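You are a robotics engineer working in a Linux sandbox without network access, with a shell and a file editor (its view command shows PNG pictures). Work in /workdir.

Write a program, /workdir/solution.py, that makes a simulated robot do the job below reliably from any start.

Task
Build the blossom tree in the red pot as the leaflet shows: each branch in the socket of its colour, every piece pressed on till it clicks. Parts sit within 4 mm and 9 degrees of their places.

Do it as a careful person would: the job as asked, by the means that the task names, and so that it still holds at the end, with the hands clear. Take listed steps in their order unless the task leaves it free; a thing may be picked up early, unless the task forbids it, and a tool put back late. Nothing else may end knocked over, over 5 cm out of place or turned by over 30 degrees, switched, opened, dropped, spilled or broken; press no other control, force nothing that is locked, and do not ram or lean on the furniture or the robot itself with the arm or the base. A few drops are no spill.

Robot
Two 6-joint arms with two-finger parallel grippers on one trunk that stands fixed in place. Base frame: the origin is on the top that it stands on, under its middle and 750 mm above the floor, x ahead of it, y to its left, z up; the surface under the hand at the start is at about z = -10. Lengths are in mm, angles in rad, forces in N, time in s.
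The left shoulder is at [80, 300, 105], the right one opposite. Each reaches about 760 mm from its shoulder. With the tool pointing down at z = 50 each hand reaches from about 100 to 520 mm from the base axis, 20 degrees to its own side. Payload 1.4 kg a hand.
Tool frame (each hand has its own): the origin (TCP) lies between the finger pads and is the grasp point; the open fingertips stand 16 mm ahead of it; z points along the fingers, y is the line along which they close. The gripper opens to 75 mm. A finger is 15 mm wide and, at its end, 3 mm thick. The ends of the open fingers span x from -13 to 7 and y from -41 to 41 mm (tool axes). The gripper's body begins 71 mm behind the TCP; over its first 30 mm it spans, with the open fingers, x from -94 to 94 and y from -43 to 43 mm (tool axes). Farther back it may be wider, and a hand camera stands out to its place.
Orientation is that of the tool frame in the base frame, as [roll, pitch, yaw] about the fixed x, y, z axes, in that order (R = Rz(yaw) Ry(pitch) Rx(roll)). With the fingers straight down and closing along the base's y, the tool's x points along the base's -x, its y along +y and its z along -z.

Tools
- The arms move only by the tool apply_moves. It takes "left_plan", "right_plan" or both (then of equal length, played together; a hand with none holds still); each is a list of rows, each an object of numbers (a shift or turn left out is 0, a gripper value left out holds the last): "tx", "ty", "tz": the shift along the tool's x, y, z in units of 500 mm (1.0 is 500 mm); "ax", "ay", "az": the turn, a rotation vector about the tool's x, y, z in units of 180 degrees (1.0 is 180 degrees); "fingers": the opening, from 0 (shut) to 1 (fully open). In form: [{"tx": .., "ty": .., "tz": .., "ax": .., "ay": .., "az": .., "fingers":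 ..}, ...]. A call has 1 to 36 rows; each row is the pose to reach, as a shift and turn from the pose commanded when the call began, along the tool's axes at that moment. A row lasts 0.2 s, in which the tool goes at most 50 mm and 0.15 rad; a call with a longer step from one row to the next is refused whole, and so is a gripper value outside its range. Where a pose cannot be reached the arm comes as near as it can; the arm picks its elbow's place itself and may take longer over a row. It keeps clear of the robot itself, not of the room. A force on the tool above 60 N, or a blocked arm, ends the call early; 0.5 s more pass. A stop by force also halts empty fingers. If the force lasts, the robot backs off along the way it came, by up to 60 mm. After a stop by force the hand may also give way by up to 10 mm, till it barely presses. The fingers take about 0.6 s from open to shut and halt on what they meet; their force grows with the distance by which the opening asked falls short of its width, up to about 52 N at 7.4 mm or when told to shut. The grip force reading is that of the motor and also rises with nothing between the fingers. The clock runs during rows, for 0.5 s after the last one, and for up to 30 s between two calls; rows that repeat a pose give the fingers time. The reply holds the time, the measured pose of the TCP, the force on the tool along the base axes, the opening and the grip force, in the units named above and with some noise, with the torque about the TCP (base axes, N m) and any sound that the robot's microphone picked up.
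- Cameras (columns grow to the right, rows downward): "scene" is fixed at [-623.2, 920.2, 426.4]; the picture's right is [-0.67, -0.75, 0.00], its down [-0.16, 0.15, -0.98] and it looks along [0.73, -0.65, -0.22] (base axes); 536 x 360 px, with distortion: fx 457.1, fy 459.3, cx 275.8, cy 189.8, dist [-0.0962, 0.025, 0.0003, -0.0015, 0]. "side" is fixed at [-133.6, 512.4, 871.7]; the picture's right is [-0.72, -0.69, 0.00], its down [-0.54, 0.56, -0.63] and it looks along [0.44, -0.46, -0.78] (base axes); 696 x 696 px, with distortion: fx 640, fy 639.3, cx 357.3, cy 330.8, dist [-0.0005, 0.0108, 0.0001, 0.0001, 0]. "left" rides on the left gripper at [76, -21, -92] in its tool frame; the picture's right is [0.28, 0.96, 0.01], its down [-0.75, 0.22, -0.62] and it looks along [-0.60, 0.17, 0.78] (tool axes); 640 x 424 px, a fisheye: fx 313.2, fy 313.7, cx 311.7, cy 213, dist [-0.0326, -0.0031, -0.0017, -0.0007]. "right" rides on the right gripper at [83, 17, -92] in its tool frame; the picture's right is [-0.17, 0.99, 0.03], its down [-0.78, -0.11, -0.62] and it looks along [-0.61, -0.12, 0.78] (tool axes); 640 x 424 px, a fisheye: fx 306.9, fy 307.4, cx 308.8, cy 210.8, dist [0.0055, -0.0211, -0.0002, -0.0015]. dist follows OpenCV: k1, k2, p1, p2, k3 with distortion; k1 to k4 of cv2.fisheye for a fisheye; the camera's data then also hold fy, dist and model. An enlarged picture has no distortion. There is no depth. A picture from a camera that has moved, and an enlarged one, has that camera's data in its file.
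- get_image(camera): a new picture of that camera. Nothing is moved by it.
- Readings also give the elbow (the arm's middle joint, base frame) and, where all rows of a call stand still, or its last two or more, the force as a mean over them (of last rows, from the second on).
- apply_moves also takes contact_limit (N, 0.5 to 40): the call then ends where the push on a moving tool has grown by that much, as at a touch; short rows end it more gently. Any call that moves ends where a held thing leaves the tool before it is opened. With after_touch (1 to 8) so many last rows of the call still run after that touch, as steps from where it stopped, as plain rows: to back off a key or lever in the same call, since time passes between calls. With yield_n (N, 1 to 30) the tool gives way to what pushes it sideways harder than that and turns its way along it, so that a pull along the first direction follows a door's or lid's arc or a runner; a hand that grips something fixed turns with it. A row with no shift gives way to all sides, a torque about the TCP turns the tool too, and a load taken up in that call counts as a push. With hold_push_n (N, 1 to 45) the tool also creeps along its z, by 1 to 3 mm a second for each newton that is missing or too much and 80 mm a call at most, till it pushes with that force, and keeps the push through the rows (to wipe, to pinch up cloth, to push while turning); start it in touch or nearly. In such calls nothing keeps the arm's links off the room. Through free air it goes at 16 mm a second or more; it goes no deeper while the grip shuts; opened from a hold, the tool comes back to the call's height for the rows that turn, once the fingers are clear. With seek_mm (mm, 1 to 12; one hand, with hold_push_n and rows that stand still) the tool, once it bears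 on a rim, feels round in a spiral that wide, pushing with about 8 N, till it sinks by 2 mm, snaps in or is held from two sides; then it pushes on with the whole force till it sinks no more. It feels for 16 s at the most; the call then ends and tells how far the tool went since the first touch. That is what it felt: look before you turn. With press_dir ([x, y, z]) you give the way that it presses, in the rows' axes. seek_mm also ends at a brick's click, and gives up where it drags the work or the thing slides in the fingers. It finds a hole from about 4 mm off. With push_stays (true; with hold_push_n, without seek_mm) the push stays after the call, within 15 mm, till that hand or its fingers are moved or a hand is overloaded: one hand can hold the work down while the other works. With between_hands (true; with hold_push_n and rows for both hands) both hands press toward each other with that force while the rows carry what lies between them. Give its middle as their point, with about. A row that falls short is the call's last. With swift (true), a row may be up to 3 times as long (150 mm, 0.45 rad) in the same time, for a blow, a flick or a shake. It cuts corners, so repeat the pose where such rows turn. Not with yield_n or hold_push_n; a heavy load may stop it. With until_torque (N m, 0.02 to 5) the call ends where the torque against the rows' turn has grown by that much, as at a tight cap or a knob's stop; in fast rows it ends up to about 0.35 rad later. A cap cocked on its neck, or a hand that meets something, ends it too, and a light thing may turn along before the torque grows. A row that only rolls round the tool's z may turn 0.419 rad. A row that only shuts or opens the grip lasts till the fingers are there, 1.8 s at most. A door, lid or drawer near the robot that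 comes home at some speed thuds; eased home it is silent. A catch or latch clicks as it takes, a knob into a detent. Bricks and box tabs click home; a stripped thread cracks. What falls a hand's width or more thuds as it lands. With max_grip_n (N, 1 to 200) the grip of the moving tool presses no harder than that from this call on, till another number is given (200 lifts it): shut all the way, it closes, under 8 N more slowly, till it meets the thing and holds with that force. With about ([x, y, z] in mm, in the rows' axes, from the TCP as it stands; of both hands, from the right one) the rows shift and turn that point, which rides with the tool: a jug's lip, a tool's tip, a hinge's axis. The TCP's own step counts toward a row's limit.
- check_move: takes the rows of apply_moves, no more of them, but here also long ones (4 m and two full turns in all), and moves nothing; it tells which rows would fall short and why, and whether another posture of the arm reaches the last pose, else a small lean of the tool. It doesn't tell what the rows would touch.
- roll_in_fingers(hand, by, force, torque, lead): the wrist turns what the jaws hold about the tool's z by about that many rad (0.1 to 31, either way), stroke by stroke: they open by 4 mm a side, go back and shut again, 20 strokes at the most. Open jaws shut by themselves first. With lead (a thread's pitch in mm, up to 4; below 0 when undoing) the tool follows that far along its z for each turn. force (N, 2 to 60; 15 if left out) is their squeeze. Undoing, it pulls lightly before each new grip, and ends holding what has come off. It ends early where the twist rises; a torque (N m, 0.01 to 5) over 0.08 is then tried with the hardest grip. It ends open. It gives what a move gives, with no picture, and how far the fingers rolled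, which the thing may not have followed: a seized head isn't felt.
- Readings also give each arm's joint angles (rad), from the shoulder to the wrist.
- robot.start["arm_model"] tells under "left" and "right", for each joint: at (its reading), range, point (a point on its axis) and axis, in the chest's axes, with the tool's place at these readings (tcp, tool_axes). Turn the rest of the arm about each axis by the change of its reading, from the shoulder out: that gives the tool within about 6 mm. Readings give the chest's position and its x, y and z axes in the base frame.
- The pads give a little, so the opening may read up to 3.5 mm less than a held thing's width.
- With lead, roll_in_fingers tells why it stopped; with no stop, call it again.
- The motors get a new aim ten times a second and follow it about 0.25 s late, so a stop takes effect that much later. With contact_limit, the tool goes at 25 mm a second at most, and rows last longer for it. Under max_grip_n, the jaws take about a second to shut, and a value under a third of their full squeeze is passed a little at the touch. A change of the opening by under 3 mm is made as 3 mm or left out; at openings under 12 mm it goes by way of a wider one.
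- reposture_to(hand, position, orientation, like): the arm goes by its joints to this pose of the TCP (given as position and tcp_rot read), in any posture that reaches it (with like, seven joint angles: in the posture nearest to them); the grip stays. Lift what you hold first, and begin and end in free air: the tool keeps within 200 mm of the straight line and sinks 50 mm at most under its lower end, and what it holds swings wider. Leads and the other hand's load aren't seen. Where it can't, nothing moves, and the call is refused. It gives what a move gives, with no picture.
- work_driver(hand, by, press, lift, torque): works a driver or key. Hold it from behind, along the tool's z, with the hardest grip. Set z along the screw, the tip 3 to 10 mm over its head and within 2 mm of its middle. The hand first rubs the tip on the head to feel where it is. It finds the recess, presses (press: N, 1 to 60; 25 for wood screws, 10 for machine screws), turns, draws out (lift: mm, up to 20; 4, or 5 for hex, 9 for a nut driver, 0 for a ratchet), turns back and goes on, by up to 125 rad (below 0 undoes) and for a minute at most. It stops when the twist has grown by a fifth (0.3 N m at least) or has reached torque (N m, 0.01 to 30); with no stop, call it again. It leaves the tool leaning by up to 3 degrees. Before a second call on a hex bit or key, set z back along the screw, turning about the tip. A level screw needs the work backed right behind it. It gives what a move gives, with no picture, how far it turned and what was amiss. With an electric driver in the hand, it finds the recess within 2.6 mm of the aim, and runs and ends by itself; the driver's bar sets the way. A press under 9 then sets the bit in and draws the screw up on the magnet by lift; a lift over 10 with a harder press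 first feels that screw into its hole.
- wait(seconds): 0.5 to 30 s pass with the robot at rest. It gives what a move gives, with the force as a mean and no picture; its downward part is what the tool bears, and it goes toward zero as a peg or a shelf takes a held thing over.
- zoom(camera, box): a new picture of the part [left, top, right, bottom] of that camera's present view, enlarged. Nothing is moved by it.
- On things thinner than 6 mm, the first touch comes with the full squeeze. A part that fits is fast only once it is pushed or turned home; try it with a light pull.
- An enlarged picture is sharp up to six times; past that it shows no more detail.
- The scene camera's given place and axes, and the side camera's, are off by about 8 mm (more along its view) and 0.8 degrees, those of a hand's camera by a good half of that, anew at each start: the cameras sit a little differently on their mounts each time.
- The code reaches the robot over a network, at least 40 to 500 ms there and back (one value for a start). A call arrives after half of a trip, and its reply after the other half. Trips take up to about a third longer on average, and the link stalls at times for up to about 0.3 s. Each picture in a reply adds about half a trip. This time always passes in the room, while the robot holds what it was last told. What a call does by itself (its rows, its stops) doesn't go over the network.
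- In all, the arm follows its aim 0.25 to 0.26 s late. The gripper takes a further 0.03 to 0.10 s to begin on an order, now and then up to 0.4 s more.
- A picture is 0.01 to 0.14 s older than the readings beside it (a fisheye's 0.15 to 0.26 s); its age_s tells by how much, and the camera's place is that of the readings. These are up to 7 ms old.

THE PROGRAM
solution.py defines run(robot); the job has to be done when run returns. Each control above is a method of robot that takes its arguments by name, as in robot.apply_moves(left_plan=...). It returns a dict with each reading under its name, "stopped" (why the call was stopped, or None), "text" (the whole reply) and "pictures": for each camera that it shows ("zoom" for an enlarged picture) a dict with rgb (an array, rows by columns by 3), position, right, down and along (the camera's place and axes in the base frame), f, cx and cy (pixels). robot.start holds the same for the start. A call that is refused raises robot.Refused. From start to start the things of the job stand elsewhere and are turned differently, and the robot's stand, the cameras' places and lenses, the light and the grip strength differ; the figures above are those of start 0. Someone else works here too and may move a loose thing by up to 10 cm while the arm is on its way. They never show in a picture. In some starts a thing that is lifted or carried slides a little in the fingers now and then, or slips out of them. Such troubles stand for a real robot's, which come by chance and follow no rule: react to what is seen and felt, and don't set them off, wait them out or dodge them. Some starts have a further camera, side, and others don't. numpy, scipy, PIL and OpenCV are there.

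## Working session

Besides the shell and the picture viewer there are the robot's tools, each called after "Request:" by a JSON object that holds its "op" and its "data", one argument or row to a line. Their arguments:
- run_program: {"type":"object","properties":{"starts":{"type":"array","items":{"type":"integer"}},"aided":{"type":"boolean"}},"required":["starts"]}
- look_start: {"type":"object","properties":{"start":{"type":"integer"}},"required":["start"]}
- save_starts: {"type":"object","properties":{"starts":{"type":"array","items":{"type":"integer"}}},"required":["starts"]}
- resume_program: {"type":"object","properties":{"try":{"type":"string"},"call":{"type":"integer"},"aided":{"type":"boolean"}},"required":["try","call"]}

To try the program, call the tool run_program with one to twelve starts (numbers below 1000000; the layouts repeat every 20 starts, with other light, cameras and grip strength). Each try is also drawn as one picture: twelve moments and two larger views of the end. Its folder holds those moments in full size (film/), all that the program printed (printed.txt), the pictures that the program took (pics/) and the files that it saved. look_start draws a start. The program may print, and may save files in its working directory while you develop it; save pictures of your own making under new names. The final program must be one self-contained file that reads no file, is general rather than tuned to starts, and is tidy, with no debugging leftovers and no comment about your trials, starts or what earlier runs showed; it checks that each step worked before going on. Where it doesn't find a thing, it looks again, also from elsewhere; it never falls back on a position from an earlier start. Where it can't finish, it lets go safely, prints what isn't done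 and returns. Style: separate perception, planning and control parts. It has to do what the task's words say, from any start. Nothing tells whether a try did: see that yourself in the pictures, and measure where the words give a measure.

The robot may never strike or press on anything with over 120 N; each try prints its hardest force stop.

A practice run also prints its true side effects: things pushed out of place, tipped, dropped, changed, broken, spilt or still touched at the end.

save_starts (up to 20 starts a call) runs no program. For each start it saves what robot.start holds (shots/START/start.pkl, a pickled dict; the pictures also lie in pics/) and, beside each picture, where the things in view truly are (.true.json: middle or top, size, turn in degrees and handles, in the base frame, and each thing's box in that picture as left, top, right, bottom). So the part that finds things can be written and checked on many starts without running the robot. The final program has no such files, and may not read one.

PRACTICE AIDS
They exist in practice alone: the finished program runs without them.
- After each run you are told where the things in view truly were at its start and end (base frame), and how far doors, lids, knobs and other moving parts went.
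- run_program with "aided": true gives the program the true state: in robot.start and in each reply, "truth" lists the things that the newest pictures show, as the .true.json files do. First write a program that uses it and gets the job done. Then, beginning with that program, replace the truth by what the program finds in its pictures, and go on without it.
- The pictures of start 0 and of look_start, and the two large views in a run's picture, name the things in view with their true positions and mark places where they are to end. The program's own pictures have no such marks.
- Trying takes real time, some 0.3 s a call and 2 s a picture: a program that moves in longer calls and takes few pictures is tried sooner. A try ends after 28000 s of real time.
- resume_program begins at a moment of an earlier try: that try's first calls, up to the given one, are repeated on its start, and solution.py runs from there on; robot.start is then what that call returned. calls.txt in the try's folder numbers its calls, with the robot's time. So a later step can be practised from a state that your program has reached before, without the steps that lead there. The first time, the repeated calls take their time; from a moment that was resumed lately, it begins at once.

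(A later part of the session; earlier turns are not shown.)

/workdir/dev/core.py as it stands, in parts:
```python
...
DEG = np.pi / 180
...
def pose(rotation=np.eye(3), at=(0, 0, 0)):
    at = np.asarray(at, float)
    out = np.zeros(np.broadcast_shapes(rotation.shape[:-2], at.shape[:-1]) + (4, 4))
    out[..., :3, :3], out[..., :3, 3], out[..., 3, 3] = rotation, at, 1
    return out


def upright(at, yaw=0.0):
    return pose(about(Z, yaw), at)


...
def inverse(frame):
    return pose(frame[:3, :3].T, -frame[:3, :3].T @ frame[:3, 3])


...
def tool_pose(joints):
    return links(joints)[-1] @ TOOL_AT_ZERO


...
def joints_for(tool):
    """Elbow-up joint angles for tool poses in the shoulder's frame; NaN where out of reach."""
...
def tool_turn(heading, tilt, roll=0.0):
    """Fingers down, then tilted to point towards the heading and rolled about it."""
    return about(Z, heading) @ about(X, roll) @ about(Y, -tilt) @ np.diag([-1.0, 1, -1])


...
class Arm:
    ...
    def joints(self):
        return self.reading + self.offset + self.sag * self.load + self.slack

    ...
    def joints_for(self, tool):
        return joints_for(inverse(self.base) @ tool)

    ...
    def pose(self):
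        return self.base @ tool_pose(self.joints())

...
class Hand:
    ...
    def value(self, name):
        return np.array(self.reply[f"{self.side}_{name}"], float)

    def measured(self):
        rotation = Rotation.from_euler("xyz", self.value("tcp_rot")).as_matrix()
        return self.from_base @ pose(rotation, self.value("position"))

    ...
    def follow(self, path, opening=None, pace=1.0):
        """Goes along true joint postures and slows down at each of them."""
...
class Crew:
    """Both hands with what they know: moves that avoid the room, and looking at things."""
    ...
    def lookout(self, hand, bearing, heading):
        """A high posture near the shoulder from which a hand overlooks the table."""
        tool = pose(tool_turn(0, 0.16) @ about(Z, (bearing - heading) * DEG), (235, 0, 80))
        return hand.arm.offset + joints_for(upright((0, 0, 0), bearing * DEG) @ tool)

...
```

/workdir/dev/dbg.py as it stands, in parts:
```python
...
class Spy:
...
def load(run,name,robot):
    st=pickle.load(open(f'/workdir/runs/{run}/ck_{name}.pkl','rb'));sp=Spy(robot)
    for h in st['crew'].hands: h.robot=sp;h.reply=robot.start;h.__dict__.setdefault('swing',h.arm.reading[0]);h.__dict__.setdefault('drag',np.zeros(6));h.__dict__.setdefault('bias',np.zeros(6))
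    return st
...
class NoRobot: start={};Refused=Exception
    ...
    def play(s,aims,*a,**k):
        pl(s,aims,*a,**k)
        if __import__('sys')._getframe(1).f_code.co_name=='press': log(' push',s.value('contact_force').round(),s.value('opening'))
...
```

```bash
cd /workdir; cat src/60_job.py src/70_fitting.py; cat dev/dbg.py dev/e3.py dev/e2.py dev/build.py dev/ed.py; cat dev/lg.sh
```

```text
# ======================================================================================
# The job
# ======================================================================================

ROBOT_FIXTURES = [box((-200, -65, -50), (65, 65, 700)), box((15, -410, -50), (105, 410, 25))]
UNSEEN_GROUND = [box((130, -700, -50), (700, 900, 75)), box((310, -30, 0), (700, 270, 160)),
                 box((420, -400, 0), (800, 900, 270))]
# Where a hand goes to overlook the table: its bearing from the shoulder and its heading, degrees.
LOOKOUTS = {"left": ((-45, -45), (-15, -15), (25, 25), (5, 105)),
            "right": ((55, 55), (25, 25), (-10, -10))}
PARKED = {"left": (25, 25), "right": (-10, -10)}
KIT_AREA, FLOWER_AREA = ((110, 500), (-120, 620)), ((100, 540), (-540, 120))


def furniture(trunk, branches):
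    """Boxes around the stand, the racks, the leaflet, the wall and the neighbouring work place."""
    leaning = pose(about(Y, 14 * DEG), (62, 0, -TRUNK_IN_STAND))
    leaflet = box((0, -580, -40), (300, 120, 300))
    around_stand = [box((-27, -38, -40), (27, 38, 0)), (leaning @ leaflet[0], leaflet[1]),
                    box((260, -900, -40), (600, 1200, 900)), box((-300, 375, -40), (300, 1200, 25)),
                    box((100, 430, -40), (300, 1200, 270))]
    parts = [(trunk, part) for part in around_stand]
    parts += [(branch, box((-19, -50, -40), (28, 50, 5))) for branch in branches]
    return [(upright(thing.pose()[:3, 3], yaw_of(thing.pose())) @ middle, half)
            for thing, (middle, half) in parts]


class Crew:
    """Both hands with what they know: moves that avoid the room, and looking at things."""

    def __init__(self, robot):
        self.belief, self.rng = Belief(), np.random.default_rng(0)
        self.belief.fixtures = ROBOT_FIXTURES + UNSEEN_GROUND
        self.hands = [Hand(robot, self.belief, side) for side in SHOULDERS]
        self.left, self.right = self.hands

    def space(self, hand, **options):
        return Space(self.belief, hand.arm, **options)

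    def go(self, hand, goals, gap=14.0, opening=None, tries=3):
        """Moves to the first of some postures that a free path leads to."""
        space = self.space(hand, opening=opening)
        for goal, _ in zip(goals, range(tries)):
            path = plan_path(space, hand.arm.joints(), goal, gap, self.rng)
            if path:
                hand.follow(path, opening)
                return True
        return False

    def face(self, hand, target, distance, gap=14.0, opening=None, **options):
        """Brings a hand's camera to where it sees a target."""
        space = self.space(hand, opening=opening)
        return self.go(hand, viewpoints(space, target, distance, gap, self.rng, **options), gap,
                       opening)

    def lookout(self, hand, bearing, heading):
        """A high posture near the shoulder from which a hand overlooks the table."""
        tool = pose(tool_turn(0, 0.16) @ about(Z, (bearing - heading) * DEG), (235, 0, 80))
        return hand.arm.offset + joints_for(upright((0, 0, 0), bearing * DEG) @ tool)

    def other(self, hand):
        return self.left if hand is self.right else self.right

    def park(self, hand):
        goal = self.lookout(hand, *PARKED[hand.side])
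        if norm(goal - hand.arm.joints()) > 0.1 and not self.go(hand, [goal]):
            raise Trouble(f"the {hand.side} hand has no free way back")

    def reach(self, hand, tool, gap=12.0, opening=None):
        if not self.go(hand, [hand.arm.joints_for(tool)], gap, opening):
            raise Trouble(f"the {hand.side} hand has no free way")

    def look(self, hand, things, target=None, size=None):
        picture = hand.picture(things[0].centre() if target is None else target,
                               size or 1.25 * things[0].shape.size)
        return observe(self.belief, picture, things)


class Survey:
    """Finds the parts and calibrates the arms on them."""

    def __init__(self, crew):
        self.crew, self.belief, self.seen_from = crew, crew.belief, {}

    def learn_camera(self, hand):
        """Draws the hand back, then finds the camera's colour cast and its place on the hand."""
        arm = hand.arm
        for lookout in ((0, 0),) + LOOKOUTS[hand.side]:
            hand.follow([arm.joints(), self.crew.lookout(hand, *lookout)], opening=30)
            arm.gains = np.ones(3)
            arm.gains = grey_gains(hand.wide_picture().rgb)
            pictures = []
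            for opening in (30, FULL_OPENING):
                hand.play([hand.aim], opening)
                pictures.append(hand.picture(carry(arm.pose(), 5 * Z), opening + 45))
            if fit_mount(self.belief, pictures):
                return
        raise Trouble(f"the {hand.side} camera does not show the fingers")

    def overlook(self, hand, lookouts):
        pictures = []
        for bearing, heading in lookouts:
            self.crew.go(hand, [self.crew.lookout(hand, bearing, heading)])
            pictures.append(hand.wide_picture())
        return pictures

    def fresh_view(self, hand, target, size, distance, gap, stride=1.0):
        """A picture of a target from a posture unlike those that the hand has looked from."""
        earlier = self.seen_from.setdefault(hand.side, [hand.arm.joints()])
        self.crew.face(hand, target, distance, gap, spare=0.75 * distance[0],
                       cost=lambda joints, _: (abs(cdist(joints, earlier).min(1) - stride)
                                               + 0.2 * norm(joints - earlier[-1], axis=1)))
        earlier.append(hand.arm.joints())
        return hand.picture(target, size)

    def find(self, hand, name, shape, colour, height, yaws, pictures, doubt=3.0, **search):
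        """Adds a thing to the belief; looks again from other places till it is found."""
        belief = self.belief
        thing = belief.add(name, shape, upright((-500, 0, 0)), height)
        for aside in (0, -15, 15, -30):
            if aside:
                pictures = self.overlook(hand, np.add(LOOKOUTS[hand.side], aside))
            before, results = belief.snapshot(), []
            for _, frame in sweep(belief, pictures, shape, height, KIT_AREA, yaws, **search):
                for picture in pictures:
                    thing.stand(frame, height, doubt)
                    share = observe(belief, picture, [thing]).get(thing, 0)
                    if share and colour_share(belief, picture, thing, colour) > 0.5:
                        results.append((share * picture.share_shown(thing), belief.snapshot()))
                    belief.restore(before)
            share, state = max(results, key=lambda result: result[0], default=(0, None))
            if share > 0.55:
                belief.restore(state)
                hand.sync()
                return thing
        raise Trouble(f"the {name} was not found")

    def calibrate(self, hand, things, gap):
        """Learns an arm's errors from several views of some things."""
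        belief, pictures = self.belief, []
        unknown = belief.cov.copy()
        for stride in (0.0, 0.5, 0.9, 1.3, 1.3, 1.3):
            target = np.mean([thing.centre() for thing in things], 0)
            pictures.append(self.fresh_view(hand, target, 270, (190, 280), gap, stride))
            observe(belief, pictures[-1], things)
        # The first updates were linearised far from the truth, so the pictures are taken in anew.
        belief.cov = unknown
        for picture in pictures:
            observe(belief, picture, things)
        self.crew.go(hand, [self.crew.lookout(hand, *LOOKOUTS[hand.side][0])], gap)

    def find_wood(self):
        """Finds the pot, the trunk and the branches, and from them the furniture around."""
        crew, belief, left = self.crew, self.belief, self.crew.left
        for hand in crew.hands:
            self.learn_camera(hand)
        pot = self.find(left, "pot", pot_shape(), "dark", POT_HEIGHT, np.arange(-60, 61, 6) * DEG,
                        self.overlook(left, LOOKOUTS["left"][:1]), 20.0,
                        sizes=np.linspace(0.85, 1.15, 7), cell=3.0)
        self.calibrate(left, [pot], 30.0)
        pictures = self.overlook(left, LOOKOUTS["left"])
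        trunk = self.find(left, "trunk", trunk_shape(), "bark", TRUNK_IN_STAND,
                          np.arange(0, 360, 6) * DEG, pictures)
        branches = {colour: self.find(left, f"{colour} branch", branch_shape(colour), colour,
                                      BRANCH_IN_RACK, np.arange(0, 360, 3) * DEG, pictures)
                    for colour in SOCKETS}
        for branch in branches.values():
            branch.loosen(0, DEG)
        for thing in [*branches.values(), trunk]:
            belief.fixtures = ROBOT_FIXTURES + furniture(trunk, branches.values())
            picture = self.fresh_view(left, thing.centre(), 1.3 * thing.shape.size, (150, 240), 30.0)
            observe(belief, picture, belief.things)
        belief.fixtures = ROBOT_FIXTURES + furniture(trunk, branches.values())
        crew.go(left, [crew.lookout(left, 0, 0)])
        belief.fixtures.append(box((100, -600, -50), (600, 0, 40)))
        self.calibrate(crew.right, [pot, trunk], 35.0)
        belief.fixtures.pop()
        return pot, trunk, branches

    def find_flowers(self, hand, wanted):
        """Adds as many flowers of each kind as are wanted, or as several looks show."""
        belief, found = self.belief, []
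        for aside in (0, 12, -12):
            pictures = self.overlook(hand, np.add(LOOKOUTS[hand.side], aside))
            height = belief.scale * (BOARD_HEIGHT + FLOWER_HEAD)
            spots = [spot for picture in pictures
                     for spot in spot_flowers(belief, picture, FLOWER_AREA, height)]
            for score, kind, place in sorted(spots, key=lambda spot: -spot[0]):
                free = self.crew.space(hand).gaps(np.array([[*place, 10]]))[0] > 0
                if free and score > 0.34 and sum(f.name == kind for f in found) < wanted[kind]:
                    found.append(belief.add(kind, flower_shape(kind), upright(place), BOARD_HEIGHT))
            if len(found) == sum(wanted.values()):
                break
        return found
class Part:
    """A place on the tree, the thing that goes there, and how that is handled."""

    def __init__(self, name, thing, holder, seat):
        self.name, self.thing, self.holder, self.nominal_seat = name, thing, holder, seat
        self.belief, self.clicked = holder.belief, False

    def seat(self):
        return self.holder.pose() @ pose(self.nominal_seat[:3, :3],
                                         self.belief.scale * self.nominal_seat[:3, 3])

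    def offset(self):
        return inverse(self.seat()) @ self.thing.pose()

    def height(self):
        return self.offset()[2, 3]

    def tool_at(self, height):
        """Where the hand that holds the thing has to be for it to hover over its seat."""
        return self.seat() @ pose(at=height * Z) @ inverse(self.thing.local)


class TrunkPart(Part):
    depth, nose, turns = TRUNK_PEG, -TRUNK_PEG * Z, (0,)
    opening, width, squeeze = 31, 15.3, 200
    held_forces, top, forces = (14, 20, 27, 35, 45), None, ()

    def grips(self):
        return fingertips_at(self.belief.scale * np.array([-2, -3, 88]), (-90, 90), range(0, 41, 8))


class BranchPart(Part):
    depth, nose, turns = BRANCH_PEG, -BRANCH_PEG * Z, (0,)
    opening, width, squeeze = 17, 9.0, 200
    held_forces, top, forces = (), BRANCH_CUBE_TOP * Z, (10, 14, 20, 27, 35, 45, 55)

    HANDLES = {"tip": (0.57, 0.6, 0.63, 0.66, 0.7), "left": (0.35, 0.45, 0.55),
               "right": (0.35, 0.45, 0.55)}  # how far along each limb it may be gripped

    def __init__(self, colour, branch, trunk):
        super().__init__(f"{colour} branch", branch, trunk, SOCKETS[colour])
        self.colour = colour

    def grips(self):
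        """Across the limb or a twig, where the shut fingers miss the rest of the branch."""
        scale, grips = self.belief.scale, []
        balls, shut = scale * self.thing.shape.balls, hand_balls(scale * self.width, -200 * Z)
        for name, shares in self.HANDLES.items():
            curve = limb_curve(branch_knots(self.colour, name))
            for share in shares:
                point, along = scale * curve(share)[:3], unit(curve(share, 1)[:3])
                heading = np.arctan2(along[1], along[0]) / DEG
                spins = pose(about(along, np.arange(-36, 37, 9) * DEG), point)
                tools = fingertips_at((0, 0, 0), (heading, heading + 180), range(-15, 41, 5))
                tools = (spins[:, None] @ tools @ pose(at=7 * Z)).reshape(-1, 4, 4)
                grips += [t for t in tools if ball_gaps(balls, moved_balls(t, shut)).min() > -0.8]
        return np.array(grips)


class FlowerPart(Part):
    depth, nose, turns = PIN_HEIGHT, np.zeros(3), range(0, 360, 15)
    opening, width, squeeze = 44, 28.0, 10
    held_forces, top, forces = (2, 3, 4, 6, 8, 11, 15), 19 * Z, (4, 6, 8, 11, 15)

    def grips(self):
        return fingertips_at(self.belief.scale * 16 * Z, self.turns, (15, 25, 35)) @ pose(at=7 * Z)


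class Fitter:
    """Picks up parts, puts them on their seats and presses them home."""

    def __init__(self, crew):
        self.crew, self.belief = crew, crew.belief

    def rate_grips(self, hand, part):
        """The best grip for both picking and placing: its rating, the grip, and the way to it."""
        thing, grips, idle = part.thing, part.grips(), [self.crew.other(hand).arm]
        picking, ways = rate_tools(self.crew.space(hand, opening=part.opening, ignore=idle),
                                   thing.pose() @ grips, part.depth + 6)
        before = self.belief.snapshot()
        thing.holder, thing.local = None, part.seat()
        placing, _ = rate_tools(self.crew.space(hand, opening=part.opening, ignore=idle),
                                thing.pose() @ grips, part.depth + 6)
        self.belief.restore(before)
        ratings = picking * np.tile(placing.reshape(len(part.turns), -1).max(0), len(part.turns))
        best = ratings.argmax()
        return ratings[best], grips[best], ways[best]

    def see(self, hand, part, shift, spin):
        """Looks at a part's thing, which may have moved a little; tells whether it is there."""
        thing = part.thing
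        thing.loosen(shift, spin, hand.arm.pose() if thing.holder is hand.arm else None)
        picture = hand.picture(thing.centre(), 1.25 * thing.shape.size + 20)
        if len(part.turns) > 1 and not thing.turn_known:
            guesses = thing.local @ upright((0, 0, 0), np.arange(0, 72, 12) * DEG)
            thing.turn_known = locate(self.belief, picture, thing, guesses, 8.0) > 0
            return thing.turn_known
        return thing in observe(self.belief, picture, [thing])

    def pick(self, hand, part):
        thing, arm = part.thing, hand.arm
        rating, grip, way = self.rate_grips(hand, part)
        if rating <= 0:
            raise Trouble(f"there is no room to grip the {thing.name}")
        self.crew.park(self.crew.other(hand))
        self.crew.reach(hand, pose(at=way) @ thing.pose() @ grip, opening=part.opening)
        for share in (0.4, 0.0):
            if not self.see(hand, part, [0.5, 0.5, 0.2], 0.5 * DEG):
                raise Trouble(f"the {thing.name} is not where it was")
            hand.line(pose(at=share * way) @ thing.pose() @ grip)
        hand.settle(thing.pose() @ grip, FINGERTIP, 1.0)
        hand.grip(0, part.squeeze)
        if abs(arm.opening - self.belief.scale * part.width) > 6:
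            raise Trouble(f"the fingers missed the {thing.name}")
        thing.hand_to(arm)
        if thing.name in PETALS:
            ratio = min(1, arm.opening / self.belief.scale / FLOWER_WIDTH)
            thing.shape = flower_shape(thing.name, thing.local[1, :3], ratio)
        hand.line(raised(arm.pose(), part.depth + 8))
        if not self.see(hand, part, 1.0, 3 * DEG):
            raise Trouble(f"the {thing.name} is not in the hand")

    def watch(self, hands, part):
        """Measures a thing against its seat."""
        thing, seat = part.thing, part.seat()[:3, 3]
        tree = [t for t in self.belief.things if t.root() is part.holder.root() and t is not thing]
        for hand in hands:
            shares = self.crew.look(hand, [thing] + tree, (seat + thing.centre()) / 2,
                                    thing.shape.size + 50)
        return shares

    def bring(self, hand, part):
        """Carries a thing to above its seat and brings the other hand's camera to watch it."""
        crew, thing, helper = self.crew, part.thing, self.crew.other(hand)
        turned = upright((0, 0, 0), np.array(part.turns) * DEG)
        before, held = self.belief.snapshot(), inverse(thing.local)
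        thing.holder, thing.local = None, part.seat()
        ratings, ways = rate_tools(crew.space(hand, opening=part.opening),
                                   part.seat() @ turned @ held, part.depth + 6)
        self.belief.restore(before)
        bends = norm(hand.arm.joints_for(part.seat() @ turned @ held)[:, 4:], axis=1)
        best = np.argmax(ratings * (1 - 0.1 * np.nan_to_num(bends)))
        part.nominal_seat = part.nominal_seat @ turned[best]
        crew.reach(hand, part.tool_at(part.depth + 8), 10.0)
        target = part.seat()[:3, 3] + part.depth * Z
        own = unit(target - hand.arm.camera()[:3, 3])
        crew.face(helper, target, (140, 260), cost=lambda joints, directions: (
            abs(directions @ own) + 0.15 * norm(joints - helper.arm.joints(), axis=1)))
        return ways[best] if ratings[best] > 0 else 40 * Z

    def insert(self, hand, part):
        thing, depth = part.thing, self.belief.scale * part.depth
        hands = [hand, self.crew.other(hand)]
        thing.loosen(0.7, 1.5 * DEG, hand.arm.pose())
        self.watch(hands, part)
        for _ in range(3):
            hand.line(part.tool_at(depth + 3.5))
            thing.loosen(0.2, 0.5 * DEG, hand.arm.pose())
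            self.watch(hands, part)
            hand.settle(part.tool_at(depth + 3), carry(thing.local, self.belief.scale * part.nose), 0.5)
            hand.line(part.tool_at(depth - 6), 2.0)
            if part.height() < depth - 3.2:
                hand.line(part.tool_at(0.5), 3.0)
                if part.height() < 4:
                    return
        raise Trouble(f"the {part.name} does not go on")

    def release(self, hand, part, way):
        part.thing.hand_to(part.holder)
        hand.grip(part.opening)
        if part.thing.name in PETALS:
            part.thing.shape = flower_shape(part.thing.name)
        hand.line(pose(at=way) @ hand.arm.pose(), 8.0)
        part.thing.loosen(1.0, 2 * DEG)
        self.watch([hand, self.crew.other(hand)], part)

    def push_home(self, hand, part):
        """Presses a thing on with the shut fingers."""
        crew, thing = self.crew, part.thing
        tools = fingertips_on(self.belief.scale * part.top)
        ratings, ways = rate_tools(crew.space(hand, opening=0), raised(part.seat() @ tools, 8), 10)
        best = np.argmax(-ratings * tools[:, 2, 2])

        def tool():
            return pose(at=thing.point(part.top) - carry(part.seat(), self.belief.scale * part.top)
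                        ) @ part.seat() @ tools[best]

        crew.reach(hand, pose(at=ways[best] + 5 * Z) @ tool(), 10.0, opening=0)
        hand.line(raised(tool(), 6))
        self.watch([hand], part)
        hand.settle(raised(tool(), 2.5), FINGERTIP)
        hand.line(raised(tool(), -0.5), 2.0)
        part.clicked = hand.press(thing.point(part.top), part.forces)
        hand.line(raised(tool(), 6))
        hand.line(pose(at=ways[best]) @ hand.arm.pose(), 8.0)
        thing.loosen(1.0, 2 * DEG)
        self.watch([hand, crew.other(hand)], part)

    def fit(self, hand, part):
        self.pick(hand, part)
        way = self.bring(hand, part)
        hand.heard = ""
        self.insert(hand, part)
        part.clicked = hand.clicked() or (part.held_forces
                                          and hand.press(part.seat()[:3, 3], part.held_forces))
        self.release(hand, part, way)
        if not part.clicked and part.forces:
            self.push_home(hand, part)
from core import *
import core,pickle,time,os
np.set_printoptions(precision=2,suppress=True,linewidth=170)
def draw(belief,pic,owners=None,size=533,text='',crop=False):
    owners=owners or belief.things+belief.arms
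    os_=outlines(belief,pic,owners);tc=inverse(pic.arm.camera())
    for o in os_: o.place(pic,tc)
    x0=np.zeros(2);sd=pic.size.max()
    if crop and os_:
        u=np.vstack([o.pixels for o in os_]);lo,hi=u.min(0)-15,u.max(0)+15;sd=(hi-lo).max();x0=(lo+hi)/2-sd/2
    k=size/sd;im=cv2.warpAffine(pic.rgb[...,::-1],np.array([[k,0,-k*x0[0]],[0,k,-k*x0[1]]]),(size,size),flags=cv2.INTER_LINEAR)
    im=(255*(np.clip(im,0,255)/255)**.75).astype(np.uint8)
    for o in os_:
        r,s=find_edges(pic,o,max(2.5,.5*o.per_mm))
        for u,a,b in zip(o.pixels,r,s):
            cv2.circle(im,tuple(int(v) for v in np.round((u-x0)*k*16)),13,(255,255,0) if b>.08 and abs(a)<max(1.2,.3*o.per_mm) else (255,0,255),-1,cv2.LINE_AA,4)
    im=np.ascontiguousarray(im[::-1,::-1])
    cv2.putText(im,text,(4,14),0,.45,(0,0,0),3);cv2.putText(im,text,(4,14),0,.45,(255,255,255),1)
    return im
def sheet(ims,name='a',cols=3):
    ims=list(ims);ims+=[ims[0]*0]*(-len(ims)%cols)
    cv2.imwrite(f'/workdir/view/{name}.png',np.vstack([np.hstack(ims[i:i+cols]) for i in range(0,len(ims),cols)]))
def p6(T): return np.r_[T[:3,3],Rotation.from_matrix(T[:3,:3]).as_euler('xyz',degrees=True)]
def nm(o): return getattr(o,'name',None) or o.side
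def sh(s): return ' '.join(f'{nm(o)}:{v:.2f}' for o,v in s.items())
def armstr(a): return f'{a.side} off{a.offset/DEG} sag{a.sag/DEG} base{p6(a.base)}'
class Log:
    f=None;n=0;calls=0;t0=time.time();depth=0;time=0
def log(*a):
    if Log.f is None: Log.f=open('log.txt','w')
    print(f'[{Log.calls} {Log.time:.0f}s {time.time()-Log.t0:.0f}]',*a,file=Log.f,flush=True)
class Spy:
    def __init__(s,r): s.r=r;s.start=r.start;s.Refused=r.Refused
    def __getattr__(s,k):
        if k.startswith('__') or k=='r': raise AttributeError(k)
        def f(**kw):
            Log.calls+=1;r=getattr(s.r,k)(**kw);Log.time=r.get('time',Log.time)
            x={k:v for k,v in r.items() if not k.startswith(('left_','right_','chest','truth','text','time','pictures','left joints','right joints')) and v}
            if x and k=='apply_moves': log('REPLY',x)
            if r.get('truth'): Log.truth=r['truth']
            return r
        return f
    def __getstate__(s): return {}
def hook(job=None):
    """log every picture once, with the belief as it stands when the next robot call is made"""
    ob,lo,pi,se=core.observe,core.locate,Hand.picture,Hand.send;pend=[]
    def flush():
        for p in pend:
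            B=p.arm.belief
            if hasattr(p,'txt'): cv2.imwrite(f'ov_{p.n:04d}.jpg',draw(B,p,size=640,text=f'{p.n} {p.arm.side} {p.txt}'))
        pend.clear()
    def observe(B,p,o):
        s=ob(B,p,o)
        if not Log.depth: p.txt=sh(s);log('see',p.n,p.arm.side,p.txt,'| miss' if not s else '','s=%.4f'%B.scale)
        return s
    def locate(B,p,t,*a,**k):
        Log.depth+=1;s=lo(B,p,t,*a,**k);Log.depth-=1;p.txt=f'loc {t.name}:{s:.2f}';log('locate',p.n,p.arm.side,p.txt);return s
    def picture(s,*a,**k):
        flush();p=pi(s,*a,**k);p.n=Log.calls;pend.append(p);p.txt=''
        if getattr(Log,'keep',1):
            rgb=p.rgb;p.rgb=None;pickle.dump(p,open(f'pic_{p.n:04d}.pkl','wb'));p.rgb=rgb
        return p
    def send(s,*a,**k): flush();return se(s,*a,**k)
    core.observe=observe;core.locate=locate;Hand.picture=picture;Hand.send=send;Log.flush=flush;log('start')
def loadpic(run,n):
    import glob
    d=glob.glob(f'/workdir/runs/{run}')[0];p=pickle.load(open(f'{d}/pic_{n:04d}.pkl','rb'))
    p.rgb=cv2.GaussianBlur((cv2.imread(sorted(glob.glob(f'{d}/pics/*_zoom.png'),key=lambda f:int(f.split('/')[-1].split('_')[0]))[sorted(glob.glob(f'{d}/pic_*.pkl')).index(f'{d}/pic_{n:04d}.pkl')-len(glob.glob(f'{d}/pic_*.pkl'))])[...,::-1]*p.arm.gains).astype(np.float32),(0,0),.8);return p
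def save(name,**st):
    Log.flush();pickle.dump(st,open(f'ck_{name}.pkl','wb'));log('CHECKPOINT',name,Log.calls)
def load(run,name,robot):
    st=pickle.load(open(f'/workdir/runs/{run}/ck_{name}.pkl','rb'));sp=Spy(robot)
    for h in st['crew'].hands: h.robot=sp;h.reply=robot.start;h.__dict__.setdefault('swing',h.arm.reading[0]);h.__dict__.setdefault('drag',np.zeros(6));h.__dict__.setdefault('bias',np.zeros(6))
    return st
def rep(h): return f"{h.side} F{h.value('contact_force')} op{h.value('opening')} g{h.value('gripper_force')} tcp{p6(h.arm.pose())}"
def picns(r): return sorted(int(f[-8:-4]) for f in __import__('glob').glob(f'/workdir/runs/{r}/pic_*.pkl'))
class NoRobot: start={};Refused=Exception
def trace():
    import functools
    def wrap(cls,name,post=None):
        f=getattr(cls,name)
        @functools.wraps(f)
        def g(s,*a,**k):
            for x in a:
                if isinstance(x,Part): Log.part=x
            try: r=f(s,*a,**k)
            except Trouble as t: log('TROUBLE in',name,t);raise
            if post: log(name,post(s,a,k,r))
            return r
        setattr(cls,name,g)
    def off():
        p=getattr(Log,'part',None)
        if p is None or p.thing is None: return ''
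        o=p6(p.offset());return f'off{o.round(1)}' if norm(o[:3])<40 else ''
    def st(h): return f"{h.side[0]} F{h.value('contact_force').round().astype(int)} op{h.value('opening')} g{h.value('gripper_force'):.0f} {off()}"
    wrap(Hand,'line',lambda s,a,k,r:f'e{(s.arm.pose()-a[0])[:3,3].round(1)} {st(s)}')
    wrap(Hand,'grip',lambda s,a,k,r:st(s))
    pl=Hand.play
    def play(s,aims,*a,**k):
        pl(s,aims,*a,**k)
        if __import__('sys')._getframe(1).f_code.co_name=='press': log(' push',s.value('contact_force').round(),s.value('opening'))
    Hand.play=play
    wrap(Fitter,'rate_grips',lambda s,a,k,r:f'{a[0].side} {a[1].name} {r[0]:.2f} {p6(r[1]).round()} {r[2].round()}')
    wrap(Fitter,'watch',lambda s,a,k,r:off())
    for n in ('pick','bring','insert','release','push_home'): wrap(Fitter,n,lambda s,a,k,r:f'DONE {a[1].name} {off()} clicked={a[1].clicked} local{p6(a[1].thing.local).round(1)}')
def world(n):
    old=n in (21,22,23,24,28,29,34,38)
    st=load(f'{"019" if old else "025"}_start{n}','wood',NoRobot);B=st['crew'].belief
    if old: B.fixtures.pop();st['fl']=[]
    st['trunk'].shape=trunk_shape()
    for c in st['br']: st['br'][c].shape=branch_shape(c)
    return st
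def seat_it(p): s=p.seat();p.thing.holder=p.holder;p.thing.local=inverse(p.holder.pose())@s
from dbg import *
def run(robot):
    hook();trace();st=load('018_start0','planted',robot);crew=st['crew'];B=crew.belief;L,R=crew.hands;pot,trunk,br=st['pot'],st['trunk'],st['br'];s=B.scale
    trunk.shape=trunk_shape();B.fixtures.pop()
    for c in br: br[c].shape=branch_shape(c)
    F=Fitter(crew);crew.park(L);fl=st['fl']=Survey(crew).find_flowers(R,dict(blossom=10,sprig=4));log(len(st['fl']))
    for name,kind in (('left','blossom'),('right','sprig')):
        parts=[FlowerPart(name,f,trunk,pose(at=CROWN_PINS[name])) for f in fl if f.name==kind and f.holder is None]
        part=min(parts,key=lambda p:norm(p.thing.centre()[:2]-[350,-150]))
        F.fit(R,part)
    log('end');Log.flush()
from dbg import *
def run(robot):
    hook();trace();st=load('018_start0','planted',robot);crew=st['crew'];B=crew.belief;L,R=crew.hands;pot,trunk,br=st['pot'],st['trunk'],st['br'];s=B.scale
    trunk.shape=trunk_shape();B.fixtures.pop()
    for c in br: br[c].shape=branch_shape(c)
    F=Fitter(crew);crew.park(L);st['fl']=Survey(crew).find_flowers(R,dict(blossom=10,sprig=4));log(len(st['fl']))
    for c in SOCKETS: F.fit(L,BranchPart(c,br[c],trunk));save(c,**st)
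    crew.park(L);crew.park(R)
    save('four',**st);log('end')
import sys,glob
src='\n\n'.join(open(f).read() for f in sorted(glob.glob('/workdir/src/*.py')))
open('/workdir/dev/core.py','w').write(src)
if len(sys.argv)>1:
    if sys.argv[1]=='final': open('/workdir/solution.py','w').write(src)
    else: open('/workdir/solution.py','w').write("import sys; sys.path.insert(0,'/workdir/dev')\n"+open(sys.argv[1]).read())
def sub(f,a,b):
    import glob
    f=glob.glob(f'/workdir/src/{f}*')[0] if f[0].isdigit() else f
    s=open(f).read();assert s.count(a)==1,(f,a,s.count(a));open(f,'w').write(s.replace(a,b,1))
def swap(f,start,end,new):
    import glob
    f=glob.glob(f'/workdir/src/{f}*')[0] if f[0].isdigit() else f
    s=open(f).read();assert s.count(start)==1,(start,s.count(start));i=s.index(start);j=s.index(end,i+len(start)) if end else len(s);open(f,'w').write(s[:i]+new+s[j:])
#!/bin/bash
sed 's/ tcp[^]]*]//; s/ s=.*//; s/  */ /g; s/\[ /[/g; s/ branch//g; s/^\[\([0-9]*\) [^]]*\]/\1/; s/:0\./:/g' /workdir/runs/$1/log.txt | cut -c1-${2:-130}
```

View /workdir/start0/pics/000_side.png

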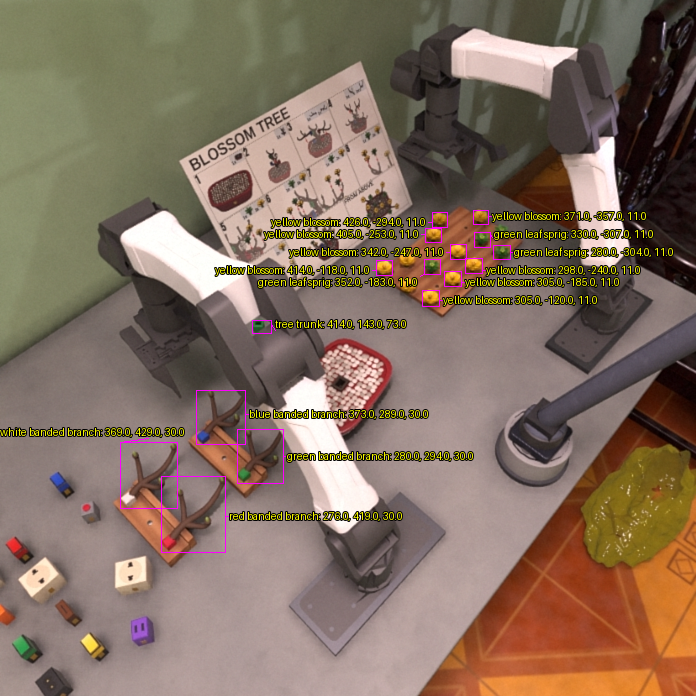

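```bash
cd /workdir/dev; ./lg.sh 028_start0 170; cat e4.py
```

```text
0 start
7 14
7 rate_grips right left 0.76 [-4. 0. 24. 180. 35. 180.] [0. 0. 40.]
9 locate 9 right loc blossom:89
10 line e[-0.2 -0.1 -0.3] r F[1 0 1] op43.9 g0 
11 see 11 right blossom:92 
12 line e[0.2 0.2 0.4] r F[0 0 1] op43.9 g0 
13 grip r F[1 1 1] op25.1 g6 
14 line e[-0.2 0.3 -0.2] r F[0 -1 -1] op23.5 g11 
15 see 15 right blossom:80 
15 pick DONE left clicked=False local[8.8 0.2 22.1 178. -34.5 -177.9]
18 bring DONE left off[0.4 -2.4 20.6 -0.2 -0.8 -0.6] clicked=False local[8.8 0.2 22.1 178. -34.5 -177.9]
19 see 19 right trunk:87 
20 see 20 left blossom:85 trunk:79 
20 watch off[-2.7 0.3 17.3 0.9 1. 1.4]
21 line e[1.5 -1.2 -1.8] r F[-3 -5 -4] op23.4 g11 off[-0.8 -1.6 10.6 0.4 0.3 0. ]
22 see 22 right trunk:88 
23 see 23 left blossom:88 trunk:77 
23 watch off[-1. -0.5 10.3 0.1 0.2 0.8]
24 line e[0.3 0.2 5.1] r F[0 -2 -1] op23.4 g10 off[0.6 -0.3 17. -0.2 -0.5 -0.1]
25 line e[0.1 0.4 2.1] r F[1 0 0] op23.4 g12 off[0.5 -0. 13.9 -0.1 -0.3 -0.1]
26 line e[-0.9 0.2 -1.1] r F[0 -2 -1] op23.4 g11 off[-0.2 1. 10.7 0.2 0.3 0.2]
27 line e[-0.5 1. -0.9] r F[1 3 2] op23.4 g11 off[0.8 0.8 10.9 0.1 0. 0.2]
28 line e[-0.2 0.1 -1.1] r F[3 7 5] op23.4 g11 off[0.1 0.3 10.7 0.1 0. -0. ]
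29 line e[-0.9 0.6 3.8] r F[3 5 3] op27.8 g12 off[0.5 1.2 6.6 0.3 -0.5 0.2]
30 line e[-0.3 0.5 -1.5] r F[-4 -8 -6] op28.1 g13 off[0.5 0.5 10.8 0.2 -0.1 0.2]
31 see 31 right trunk:89 
32 see 32 left blossom:87 trunk:79 
32 watch off[0.5 1.4 11.3 0.1 -0.4 -0.2]
33 line e[0.9 -0.3 -1.3] r F[-2 -3 -2] op28.1 g14 off[-0.1 -1.1 10.5 -0.3 0.3 -0.2]
34 line e[0.9 -0.4 -0.7] r F[2 2 2] op28.1 g14 off[-0.1 -1.1 11.1 -0.3 0.1 -0. ]
35 line e[0.6 -0.8 3.1] r F[0 1 0] op28.1 g14 off[-0.6 -0.8 15. 0. -0.1 0. ]
36 line e[0.7 -0.7 0.4] r F[1 1 0] op28.1 g13 off[-0.6 -0.8 12.3 0.1 0.2 -0.1]
37 line e[-0.7 0.5 -0.6] r F[2 3 3] op28.1 g14 off[0.3 0.7 11.2 -0.1 -0. -0.2]
38 line e[-0.5 0.7 -0.8] r F[1 1 0] op28.1 g13 off[0.5 0.7 11. -0.1 0.1 -0. ]
39 line e[-0.8 0.9 4.7] r F[0 3 2] op28.1 g14 off[0.9 1.1 7.5 0.1 -0.5 0.1]
40 line e[0.2 0.4 -0.2] r F[-1 -3 -3] op28.1 g14 off[0.5 0. 12.2 0.1 -0.2 0.4]
41 see 41 right trunk:89 
42 see 42 left blossom:89 trunk:77 
42 watch off[0.3 0.5 12.1 -0.2 -0.3 0.3]
43 line e[-0.3 0.6 0. ] r F[-2 -2 -2] op28.1 g13 off[0.6 0.4 11.8 -0.1 -0.2 0. ]
44 line e[-0.3 0.6 0. ] r F[-1 -3 -2] op28.1 g13 off[0.6 0.4 11.8 -0.1 -0.2 0. ]
45 line e[-0.2 0.6 0. ] r F[0 -2 -2] op28.1 g14 off[0.6 0.4 11.8 -0.1 -0.2 0. ]
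46 line e[1.5 0.3 -1.2] r F[3 3 2] op28.1 g14 off[0.6 -1.3 10.6 0.1 0.4 -0.1]
47 line e[1.3 -0.6 -1.3] r F[2 3 2] op28.1 g14 off[-0.4 -1.4 10.5 0. 0.4 -0.1]
48 line e[0.6 -0.2 -1.2] r F[1 2 1] op28.1 g13 off[-0.2 -0.7 10.6 0. 0.4 0. ]
49 line e[0.4 0.8 7.3] r F[1 2 4] op28.1 g14 off[1.4 -0.2 10.2 -0.2 -1.1 0. ]
49 TROUBLE in insert the left does not go on
from dbg import *
def run(robot):
    crew=Crew(Spy(robot));rng=np.random.default_rng(1);out={}
    def raw(h): return {k:v for k,v in h.reply.items() if k!='pictures'}
    for h,sg in zip(crew.hands,(1,-1)):
        for name,T in (('far',upright((0,0,0),-sg*62*DEG)@pose(tool_turn(0,.6),(490,0,100))),('near',upright((0,0,0),-sg*40*DEG)@pose(tool_turn(.5,.3),(270,0,30)))):
            h.follow([h.arm.joints(),crew.lookout(h,-sg*50,-sg*50)]);q=joints_for(T);h.play([q,q,q]);rec=[]
            for a in (.6,.6,.6,.6,.6,0.6,.4,.2,0,-.2,-.4,-.6,-.4,-.2,0,.2,.4,.6):
                h.play([q+a*DEG]*2);rec.append((h.aim,raw(h)))
            out[h.side,name,'stairs']=rec
            for tag,amps,rep_ in (('d1',np.linspace(1.2,.2,12),1),('d2',np.linspace(.55,.1,8),2)):
                rec=[]
                for k in range(6):
                    d=rng.uniform(-.4,.4,6);s=(-1)**k
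                    h.play([q+(d+s*(-1)**i*a)*DEG for i,a in enumerate(amps) for _ in range(rep_)]+[q+d*DEG]);rec.append((h.aim,raw(h)))
                out[h.side,name,tag]=rec
        h.follow([h.arm.joints(),crew.lookout(h,-sg*50,-sg*50)]);h.follow([h.arm.joints(),crew.lookout(h,10*sg,10*sg)])
    pickle.dump(out,open('fr.pkl','wb'))
```

```bash
cd /workdir/dev; cat > e4.py <<'EOF'
from dbg import *
def run(robot):
    crew=Crew(Spy(robot));rng=np.random.default_rng(1);out={}
    h=crew.right
    T=upright((0,0,0),35*DEG)@pose(tool_turn(0,.5),(400,0,100))
    h.follow([h.arm.joints(),crew.lookout(h,30,30)]);q=joints_for(T);h.play([q,q,q])
    def rec(tag): out.setdefault(tag,[]).append((h.aim,joints_for(h.measured()),h.value('contact_force')))
    s=np.array([1,1,1,1,1,1.])
    for k in range(12):
        h.play([q-s*DEG]*3+[q-.5*s*DEG,q-.2*s*DEG,q,q]);rec('loop')
    for k in range(10):
        h.play([q-.5*s*DEG,q-.8*s*DEG,q-s*DEG,q-s*DEG]);rec('Q');h.play([q-.5*s*DEG,q-.2*s*DEG,q,q]);rec('P')
    for k in range(25):
        h.play([q+s*DEG*.04*k]*2);rec('tiny')
    for k in range(25):
        h.play([q+s*DEG*(1+.3*k)]*2);rec('ramp')
    pickle.dump(out,open('fr.pkl','wb'))
EOF
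python3 build.py e4.py
```

```text
(no output)
```

Request:
{"op": "run_program", "data": {
  "starts": [0],
  "aided": true
}}

```text
start 0: the program ran to its end; ended at 122 s after 86 calls; force stops 0; side effects: none; picture: runs/031_start0/film.png
truly, at the start (base frame, mm): tree trunk middle [414.0, 143.0, 73.0], turned -88.0 degrees; red banded branch middle [276.0, 419.0, 30.0], turned -60.0 degrees; blue banded branch middle [373.0, 289.0, 30.0], turned 67.0 degrees; white banded branch middle [369.0, 429.0, 30.0], turned -136.0 degrees; green banded branch middle [280.0, 294.0, 30.0], turned 140.0 degrees; yellow blossom middle [305.0, -120.0, 11.0], turned -82.0 degrees; yellow blossom middle [405.0, -253.0, 11.0], turned -94.0 degrees; yellow blossom middle [298.0, -240.0, 11.0], turned -99.0 degrees; yellow blossom middle [371.0, -357.0, 11.0], turned -71.0 degrees; green leaf sprig middle [280.0, -304.0, 11.0], turned -97.0 degrees; yellow blossom middle [414.0, -118.0, 11.0], turned -102.0 degrees; yellow blossom middle [305.0, -185.0, 11.0], turned -88.0 degrees; green leaf sprig middle [330.0, -307.0, 11.0], turned -79.0 degrees; yellow blossom middle [342.0, -247.0, 11.0], turned -94.0 degrees; yellow blossom middle [426.0, -294.0, 11.0], turned -78.0 degrees; green leaf sprig middle [352.0, -183.0, 11.0], turned -91.0 degrees
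truly, at the end (base frame, mm): tree trunk middle [414.0, 143.0, 73.0], turned -88.0 degrees; red banded branch middle [276.0, 419.0, 30.0], turned -60.0 degrees; blue banded branch middle [373.0, 289.0, 30.0], turned 67.0 degrees; white banded branch middle [369.0, 429.0, 30.0], turned -136.0 degrees; green banded branch middle [280.0, 294.0, 30.0], turned 140.0 degrees; yellow blossom middle [305.0, -120.0, 11.0], turned -82.0 degrees; yellow blossom middle [405.0, -253.0, 11.0], turned -94.0 degrees; yellow blossom middle [298.0, -240.0, 11.0], turned -99.0 degrees; yellow blossom middle [371.0, -357.0, 11.0], turned -71.0 degrees; green leaf sprig middle [280.0, -304.0, 11.0], turned -97.0 degrees; yellow blossom middle [414.0, -118.0, 11.0], turned -102.0 degrees; yellow blossom middle [305.0, -185.0, 11.0], turned -88.0 degrees; green leaf sprig middle [330.0, -307.0, 11.0], turned -79.0 degrees; yellow blossom middle [342.0, -247.0, 11.0], turned -94.0 degrees; yellow blossom middle [426.0, -294.0, 11.0], turned -78.0 degrees; green leaf sprig middle [352.0, -183.0, 11.0], turned -91.0 degrees
```

```bash
cd /workdir/dev; cat > q.py <<'EOF'
from dbg import *
o=pickle.load(open('/workdir/runs/031_start0/fr.pkl','rb'))
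for k,v in o.items():
    print(k)
    for a,r,f in v:
        d=inverse(tool_pose(a))@tool_pose(r)
        print(((r-a)/DEG).round(2),(tool_pose(r)-tool_pose(a))[:3,3].round(1), ((r-v[0][1])/DEG).round(2) if k=='tiny' else '')
EOF
python3 q.py
```

```text
loop
[-0.12 -0.16 -0.05 -0.24 -0.24  0.06] [ 1.5 -0.7  1.7] 
[-0.24 -0.49  0.33 -0.41 -0.12 -0.15] [ 1.1 -1.8  2. ] 
[-0.15 -0.21 -0.29 -0.07 -0.34  0.03] [ 1.7 -1.2  3.1] 
[-0.29  0.01 -0.68  0.16 -0.1  -0.19] [ 2.4 -1.3  3.5] 
[-0.23 -0.27  0.13 -0.37 -0.02 -0.13] [ 1.5 -1.   1.6] 
[-0.24 -0.24 -0.27 -0.24 -0.27 -0.2 ] [ 2.5 -1.4  3.4] 
[-0.1  -0.22 -0.27 -0.26 -0.16 -0.07] [ 1.8 -0.2  3.3] 
[-0.26 -0.14 -0.51  0.01 -0.17 -0.06] [ 2.2 -1.3  3.7] 
[-0.13 -0.31 -0.12 -0.2  -0.21 -0.2 ] [ 1.4 -1.   3. ] 
[-0.13 -0.07 -0.15 -0.01 -0.34  0.25] [ 1.2 -1.2  1.3] 
[-0.26 -0.3   0.24 -0.4  -0.   -0.16] [ 1.4 -1.3  1.2] 
[-0.29 -0.27  0.18 -0.08  0.05 -0.14] [ 0.6 -2.   0.9] 
Q
[ 0.2   0.65 -0.43  0.53  0.4   0.23] [-1.3  2.4 -2.8] 
[ 0.15  0.56 -0.08  0.44  0.13  0.09] [-1.2  1.  -4. ] 
[ 0.26  0.53 -0.15  0.37  0.02  0.28] [-1.2  1.7 -3.3] 
[0.13 0.48 0.03 0.29 0.32 0.07] [-1.3  1.4 -3.9] 
[ 0.08  0.5  -0.24  0.38  0.4   0.03] [-0.9  1.5 -2.6] 
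[ 0.27  0.7  -0.29  0.51  0.13  0.28] [-1.3  2.1 -3.9] 
[ 0.18  0.4  -0.2   0.32  0.21  0.17] [-1.1  1.7 -2.1] 
[ 0.07  0.6  -0.17  0.33  0.35  0.31] [-0.7  1.6 -3.6] 
[ 0.18  0.51 -0.03  0.32  0.12  0.11] [-1.1  1.3 -3.8] 
[ 0.17  0.63 -0.03  0.27  0.23  0.3 ] [-1.   1.9 -4.5] 
P
[-0.15 -0.34 -0.01 -0.28 -0.28  0.13] [ 1.4 -1.1  2.7] 
[-0.27 -0.13  0.08 -0.17 -0.11  0.03] [ 1.4 -1.6  0.7] 
[-0.21 -0.4   0.16 -0.34 -0.2  -0.02] [ 1.3 -1.5  2.2] 
[-0.05 -0.5  -0.03 -0.34 -0.28  0.12] [ 1.  -0.5  3.9] 
[-0.21 -0.03 -0.63  0.04 -0.05 -0.37] [ 2.3 -0.7  3.7] 
[-0.17 -0.01 -0.22  0.   -0.16  0.12] [ 1.3 -0.9  1.3] 
[-0.21 -0.13 -0.07 -0.03 -0.08 -0.22] [ 1.1 -1.5  1.3] 
[-0.1  -0.03 -0.69  0.09 -0.19 -0.03] [ 1.9 -0.2  3.9] 
[-0.24 -0.09 -0.57 -0.08 -0.01 -0.15] [ 2.4 -0.5  3.9] 
[-0.22 -0.17 -0.24 -0.16 -0.22 -0.18] [ 2.1 -1.3  2.7] 
tiny
[-0.22 -0.16 -0.27 -0.14 -0.22 -0.18] [ 2.1 -1.3  2.8] [0. 0. 0. 0. 0. 0.]
[-0.22 -0.09 -0.3  -0.08 -0.05 -0.19] [ 1.8 -1.   2.3] [0.04 0.12 0.02 0.1  0.21 0.03]
[-0.15 -0.17 -0.26 -0.15 -0.14 -0.13] [ 1.8 -0.7  2.8] [0.15 0.08 0.09 0.06 0.16 0.13]
[-0.14 -0.19 -0.25 -0.15 -0.24 -0.07] [ 1.8 -0.8  2.8] [0.2  0.1  0.15 0.1  0.1  0.23]
[-0.2  -0.15 -0.3  -0.14 -0.14 -0.03] [ 2.  -0.9  2.9] [0.18 0.17 0.14 0.15 0.24 0.31]
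[-0.22 -0.2  -0.33 -0.18 -0.19 -0.05] [ 2.3 -1.   3.4] [0.2  0.17 0.14 0.15 0.23 0.32]
[-0.12 -0.33 -0.09 -0.36 -0.18  0.03] [ 1.7 -0.4  3.1] [0.34 0.08 0.42 0.01 0.28 0.45]
[-0.21  0.3  -0.71  0.43 -0.11 -0.  ] [ 1.6 -1.   1.4] [ 0.29  0.74 -0.15  0.84  0.4   0.45]
[-0.19  0.2  -0.56  0.25 -0.18  0.01] [ 1.7 -1.   1.4] [0.35 0.69 0.04 0.71 0.36 0.51]
[-0.23  0.16 -0.6   0.21 -0.22 -0.03] [ 2.2 -1.2  1.9] [0.35 0.69 0.04 0.71 0.36 0.51]
[ 0.05  0.16 -0.34  0.13 -0.48  0.26] [ 1.1 -0.3  0.7] [0.67 0.72 0.34 0.66 0.14 0.84]
[-0.13  0.09 -0.34  0.07  0.05  0.  ] [ 1.1 -0.1  1.2] [0.53 0.69 0.37 0.65 0.71 0.62]
[-0.05 -0.02 -0.1  -0.12 -0.05 -0.03] [0.9 0.  0.8] [0.65 0.63 0.65 0.49 0.65 0.63]
[-0.08 -0.02  0.02 -0.24 -0.09 -0.06] [ 1.2 -0.2  0.3] [0.66 0.66 0.81 0.41 0.65 0.63]
[-0.15  0.13 -0.41  0.31 -0.06 -0.13] [ 0.9 -1.   1. ] [0.63 0.86 0.42 1.01 0.72 0.61]
[-0.13  0.08 -0.43  0.27 -0.13 -0.11] [ 1.  -0.9  1.5] [0.69 0.84 0.44 1.   0.69 0.67]
[-0.2   0.03 -0.45  0.15  0.08 -0.08] [ 1.3 -0.5  2. ] [0.66 0.84 0.47 0.92 0.94 0.74]
[-0.24 -0.01 -0.49  0.11  0.04 -0.12] [ 1.7 -0.8  2.6] [0.66 0.84 0.47 0.92 0.94 0.74]
[-0.15  0.09 -0.03 -0.16 -0.05 -0.04] [ 1.4 -0.5 -0.2] [0.79 0.97 0.97 0.69 0.89 0.85]
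[-0.24  0.04 -0.1  -0.16  0.04 -0.12] [ 1.8 -0.7  0.5] [0.74 0.96 0.93 0.73 1.02 0.82]
[-0.    0.35 -0.67  0.26 -0.01 -0.02] [1.2 0.8 1. ] [1.02 1.32 0.4  1.19 1.02 0.96]
[-0.17  0.38 -0.64  0.19  0.07 -0.07] [1.9 0.2 0.8] [0.89 1.38 0.47 1.17 1.13 0.95]
[-0.21  0.34 -0.68  0.15  0.03 -0.11] [ 2.4 -0.   1.3] [0.89 1.38 0.47 1.17 1.13 0.95]
[-0.24  0.29 -0.4  -0.03 -0.   -0.14] [ 2.5 -0.4  0.3] [0.9  1.38 0.79 1.03 1.14 0.95]
[-0.07  0.21 -0.37 -0.1  -0.14  0.01] [2.  0.3 0.7] [1.11 1.33 0.87 0.99 1.04 1.14]
ramp
[-0.1   0.37 -0.7   0.35 -0.04 -0.07] [1.4 0.  0.9] 
[-0.25  0.24 -0.84  0.06 -0.07 -0.07] [ 3.3 -0.   2.9] 
[-0.21  0.11 -0.7  -0.03  0.09 -0.06] [2.7 0.4 3. ] 
[-0.28  0.04 -0.63 -0.15 -0.12  0.12] [ 3.4 -0.1  3.2] 
[-0.11  0.2  -0.75  0.1  -0.22  0.02] [2.6 0.3 2.5] 
[-0.28  0.09 -0.5  -0.06 -0.12  0.12] [ 2.9 -0.4  2. ] 
[-0.14  0.02 -0.55 -0.06 -0.36  0.08] [ 2.8 -0.2  2.6] 
[-0.22  0.13 -0.4   0.01 -0.06 -0.09] [ 2.2 -0.4  1.2] 
[-0.22  0.11 -0.74  0.05 -0.08  0.06] [2.9 0.2 2.9] 
[-0.13 -0.   -0.6   0.   -0.26  0.1 ] [2.6 0.1 2.9] 
[-0.24  0.16 -0.67  0.1  -0.02  0.01] [2.7 0.  2.2] 
[-0.16  0.01 -0.32 -0.23 -0.26  0.09] [2.8 0.  1.5] 
[-0.36  0.06 -0.58 -0.05  0.03 -0.2 ] [ 3.4 -0.3  2.4] 
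[-0.22  0.08 -0.51 -0.05 -0.27  0.06] [ 3.1 -0.2  1.9] 
[-0.19  0.28 -0.69  0.32 -0.02  0.11] [1.9 0.  1.4] 
[-0.23  0.2  -0.91  0.21 -0.1  -0.14] [3.3 0.3 2.8] 
[-0.21 -0.07 -0.29 -0.21 -0.2   0.13] [ 2.7 -0.   1.7] 
[-0.29  0.25 -0.63  0.26 -0.13 -0.15] [ 2.7 -0.7  1.2] 
[-0.34  0.13 -0.85  0.19  0.1  -0.2 ] [3.3 0.2 3. ] 
[-0.24  0.12 -0.62  0.04 -0.1  -0.08] [3.  0.2 1.9] 
[-0.28 -0.03 -0.51 -0.22 -0.09  0.01] [3.6 0.6 2.2] 
[-0.21 -0.02 -0.75 -0.03 -0.33  0.1 ] [3.8 0.6 3.1] 
[-0.35  0.1  -0.65  0.05 -0.06 -0.24] [ 3.6 -0.1  2. ] 
[-0.33 -0.01 -0.58 -0.04 -0.06 -0.15] [3.5 0.1 2.3] 
[-0.21  0.02 -0.72 -0.03 -0.28 -0.02] [3.8 0.6 2.6] 
```

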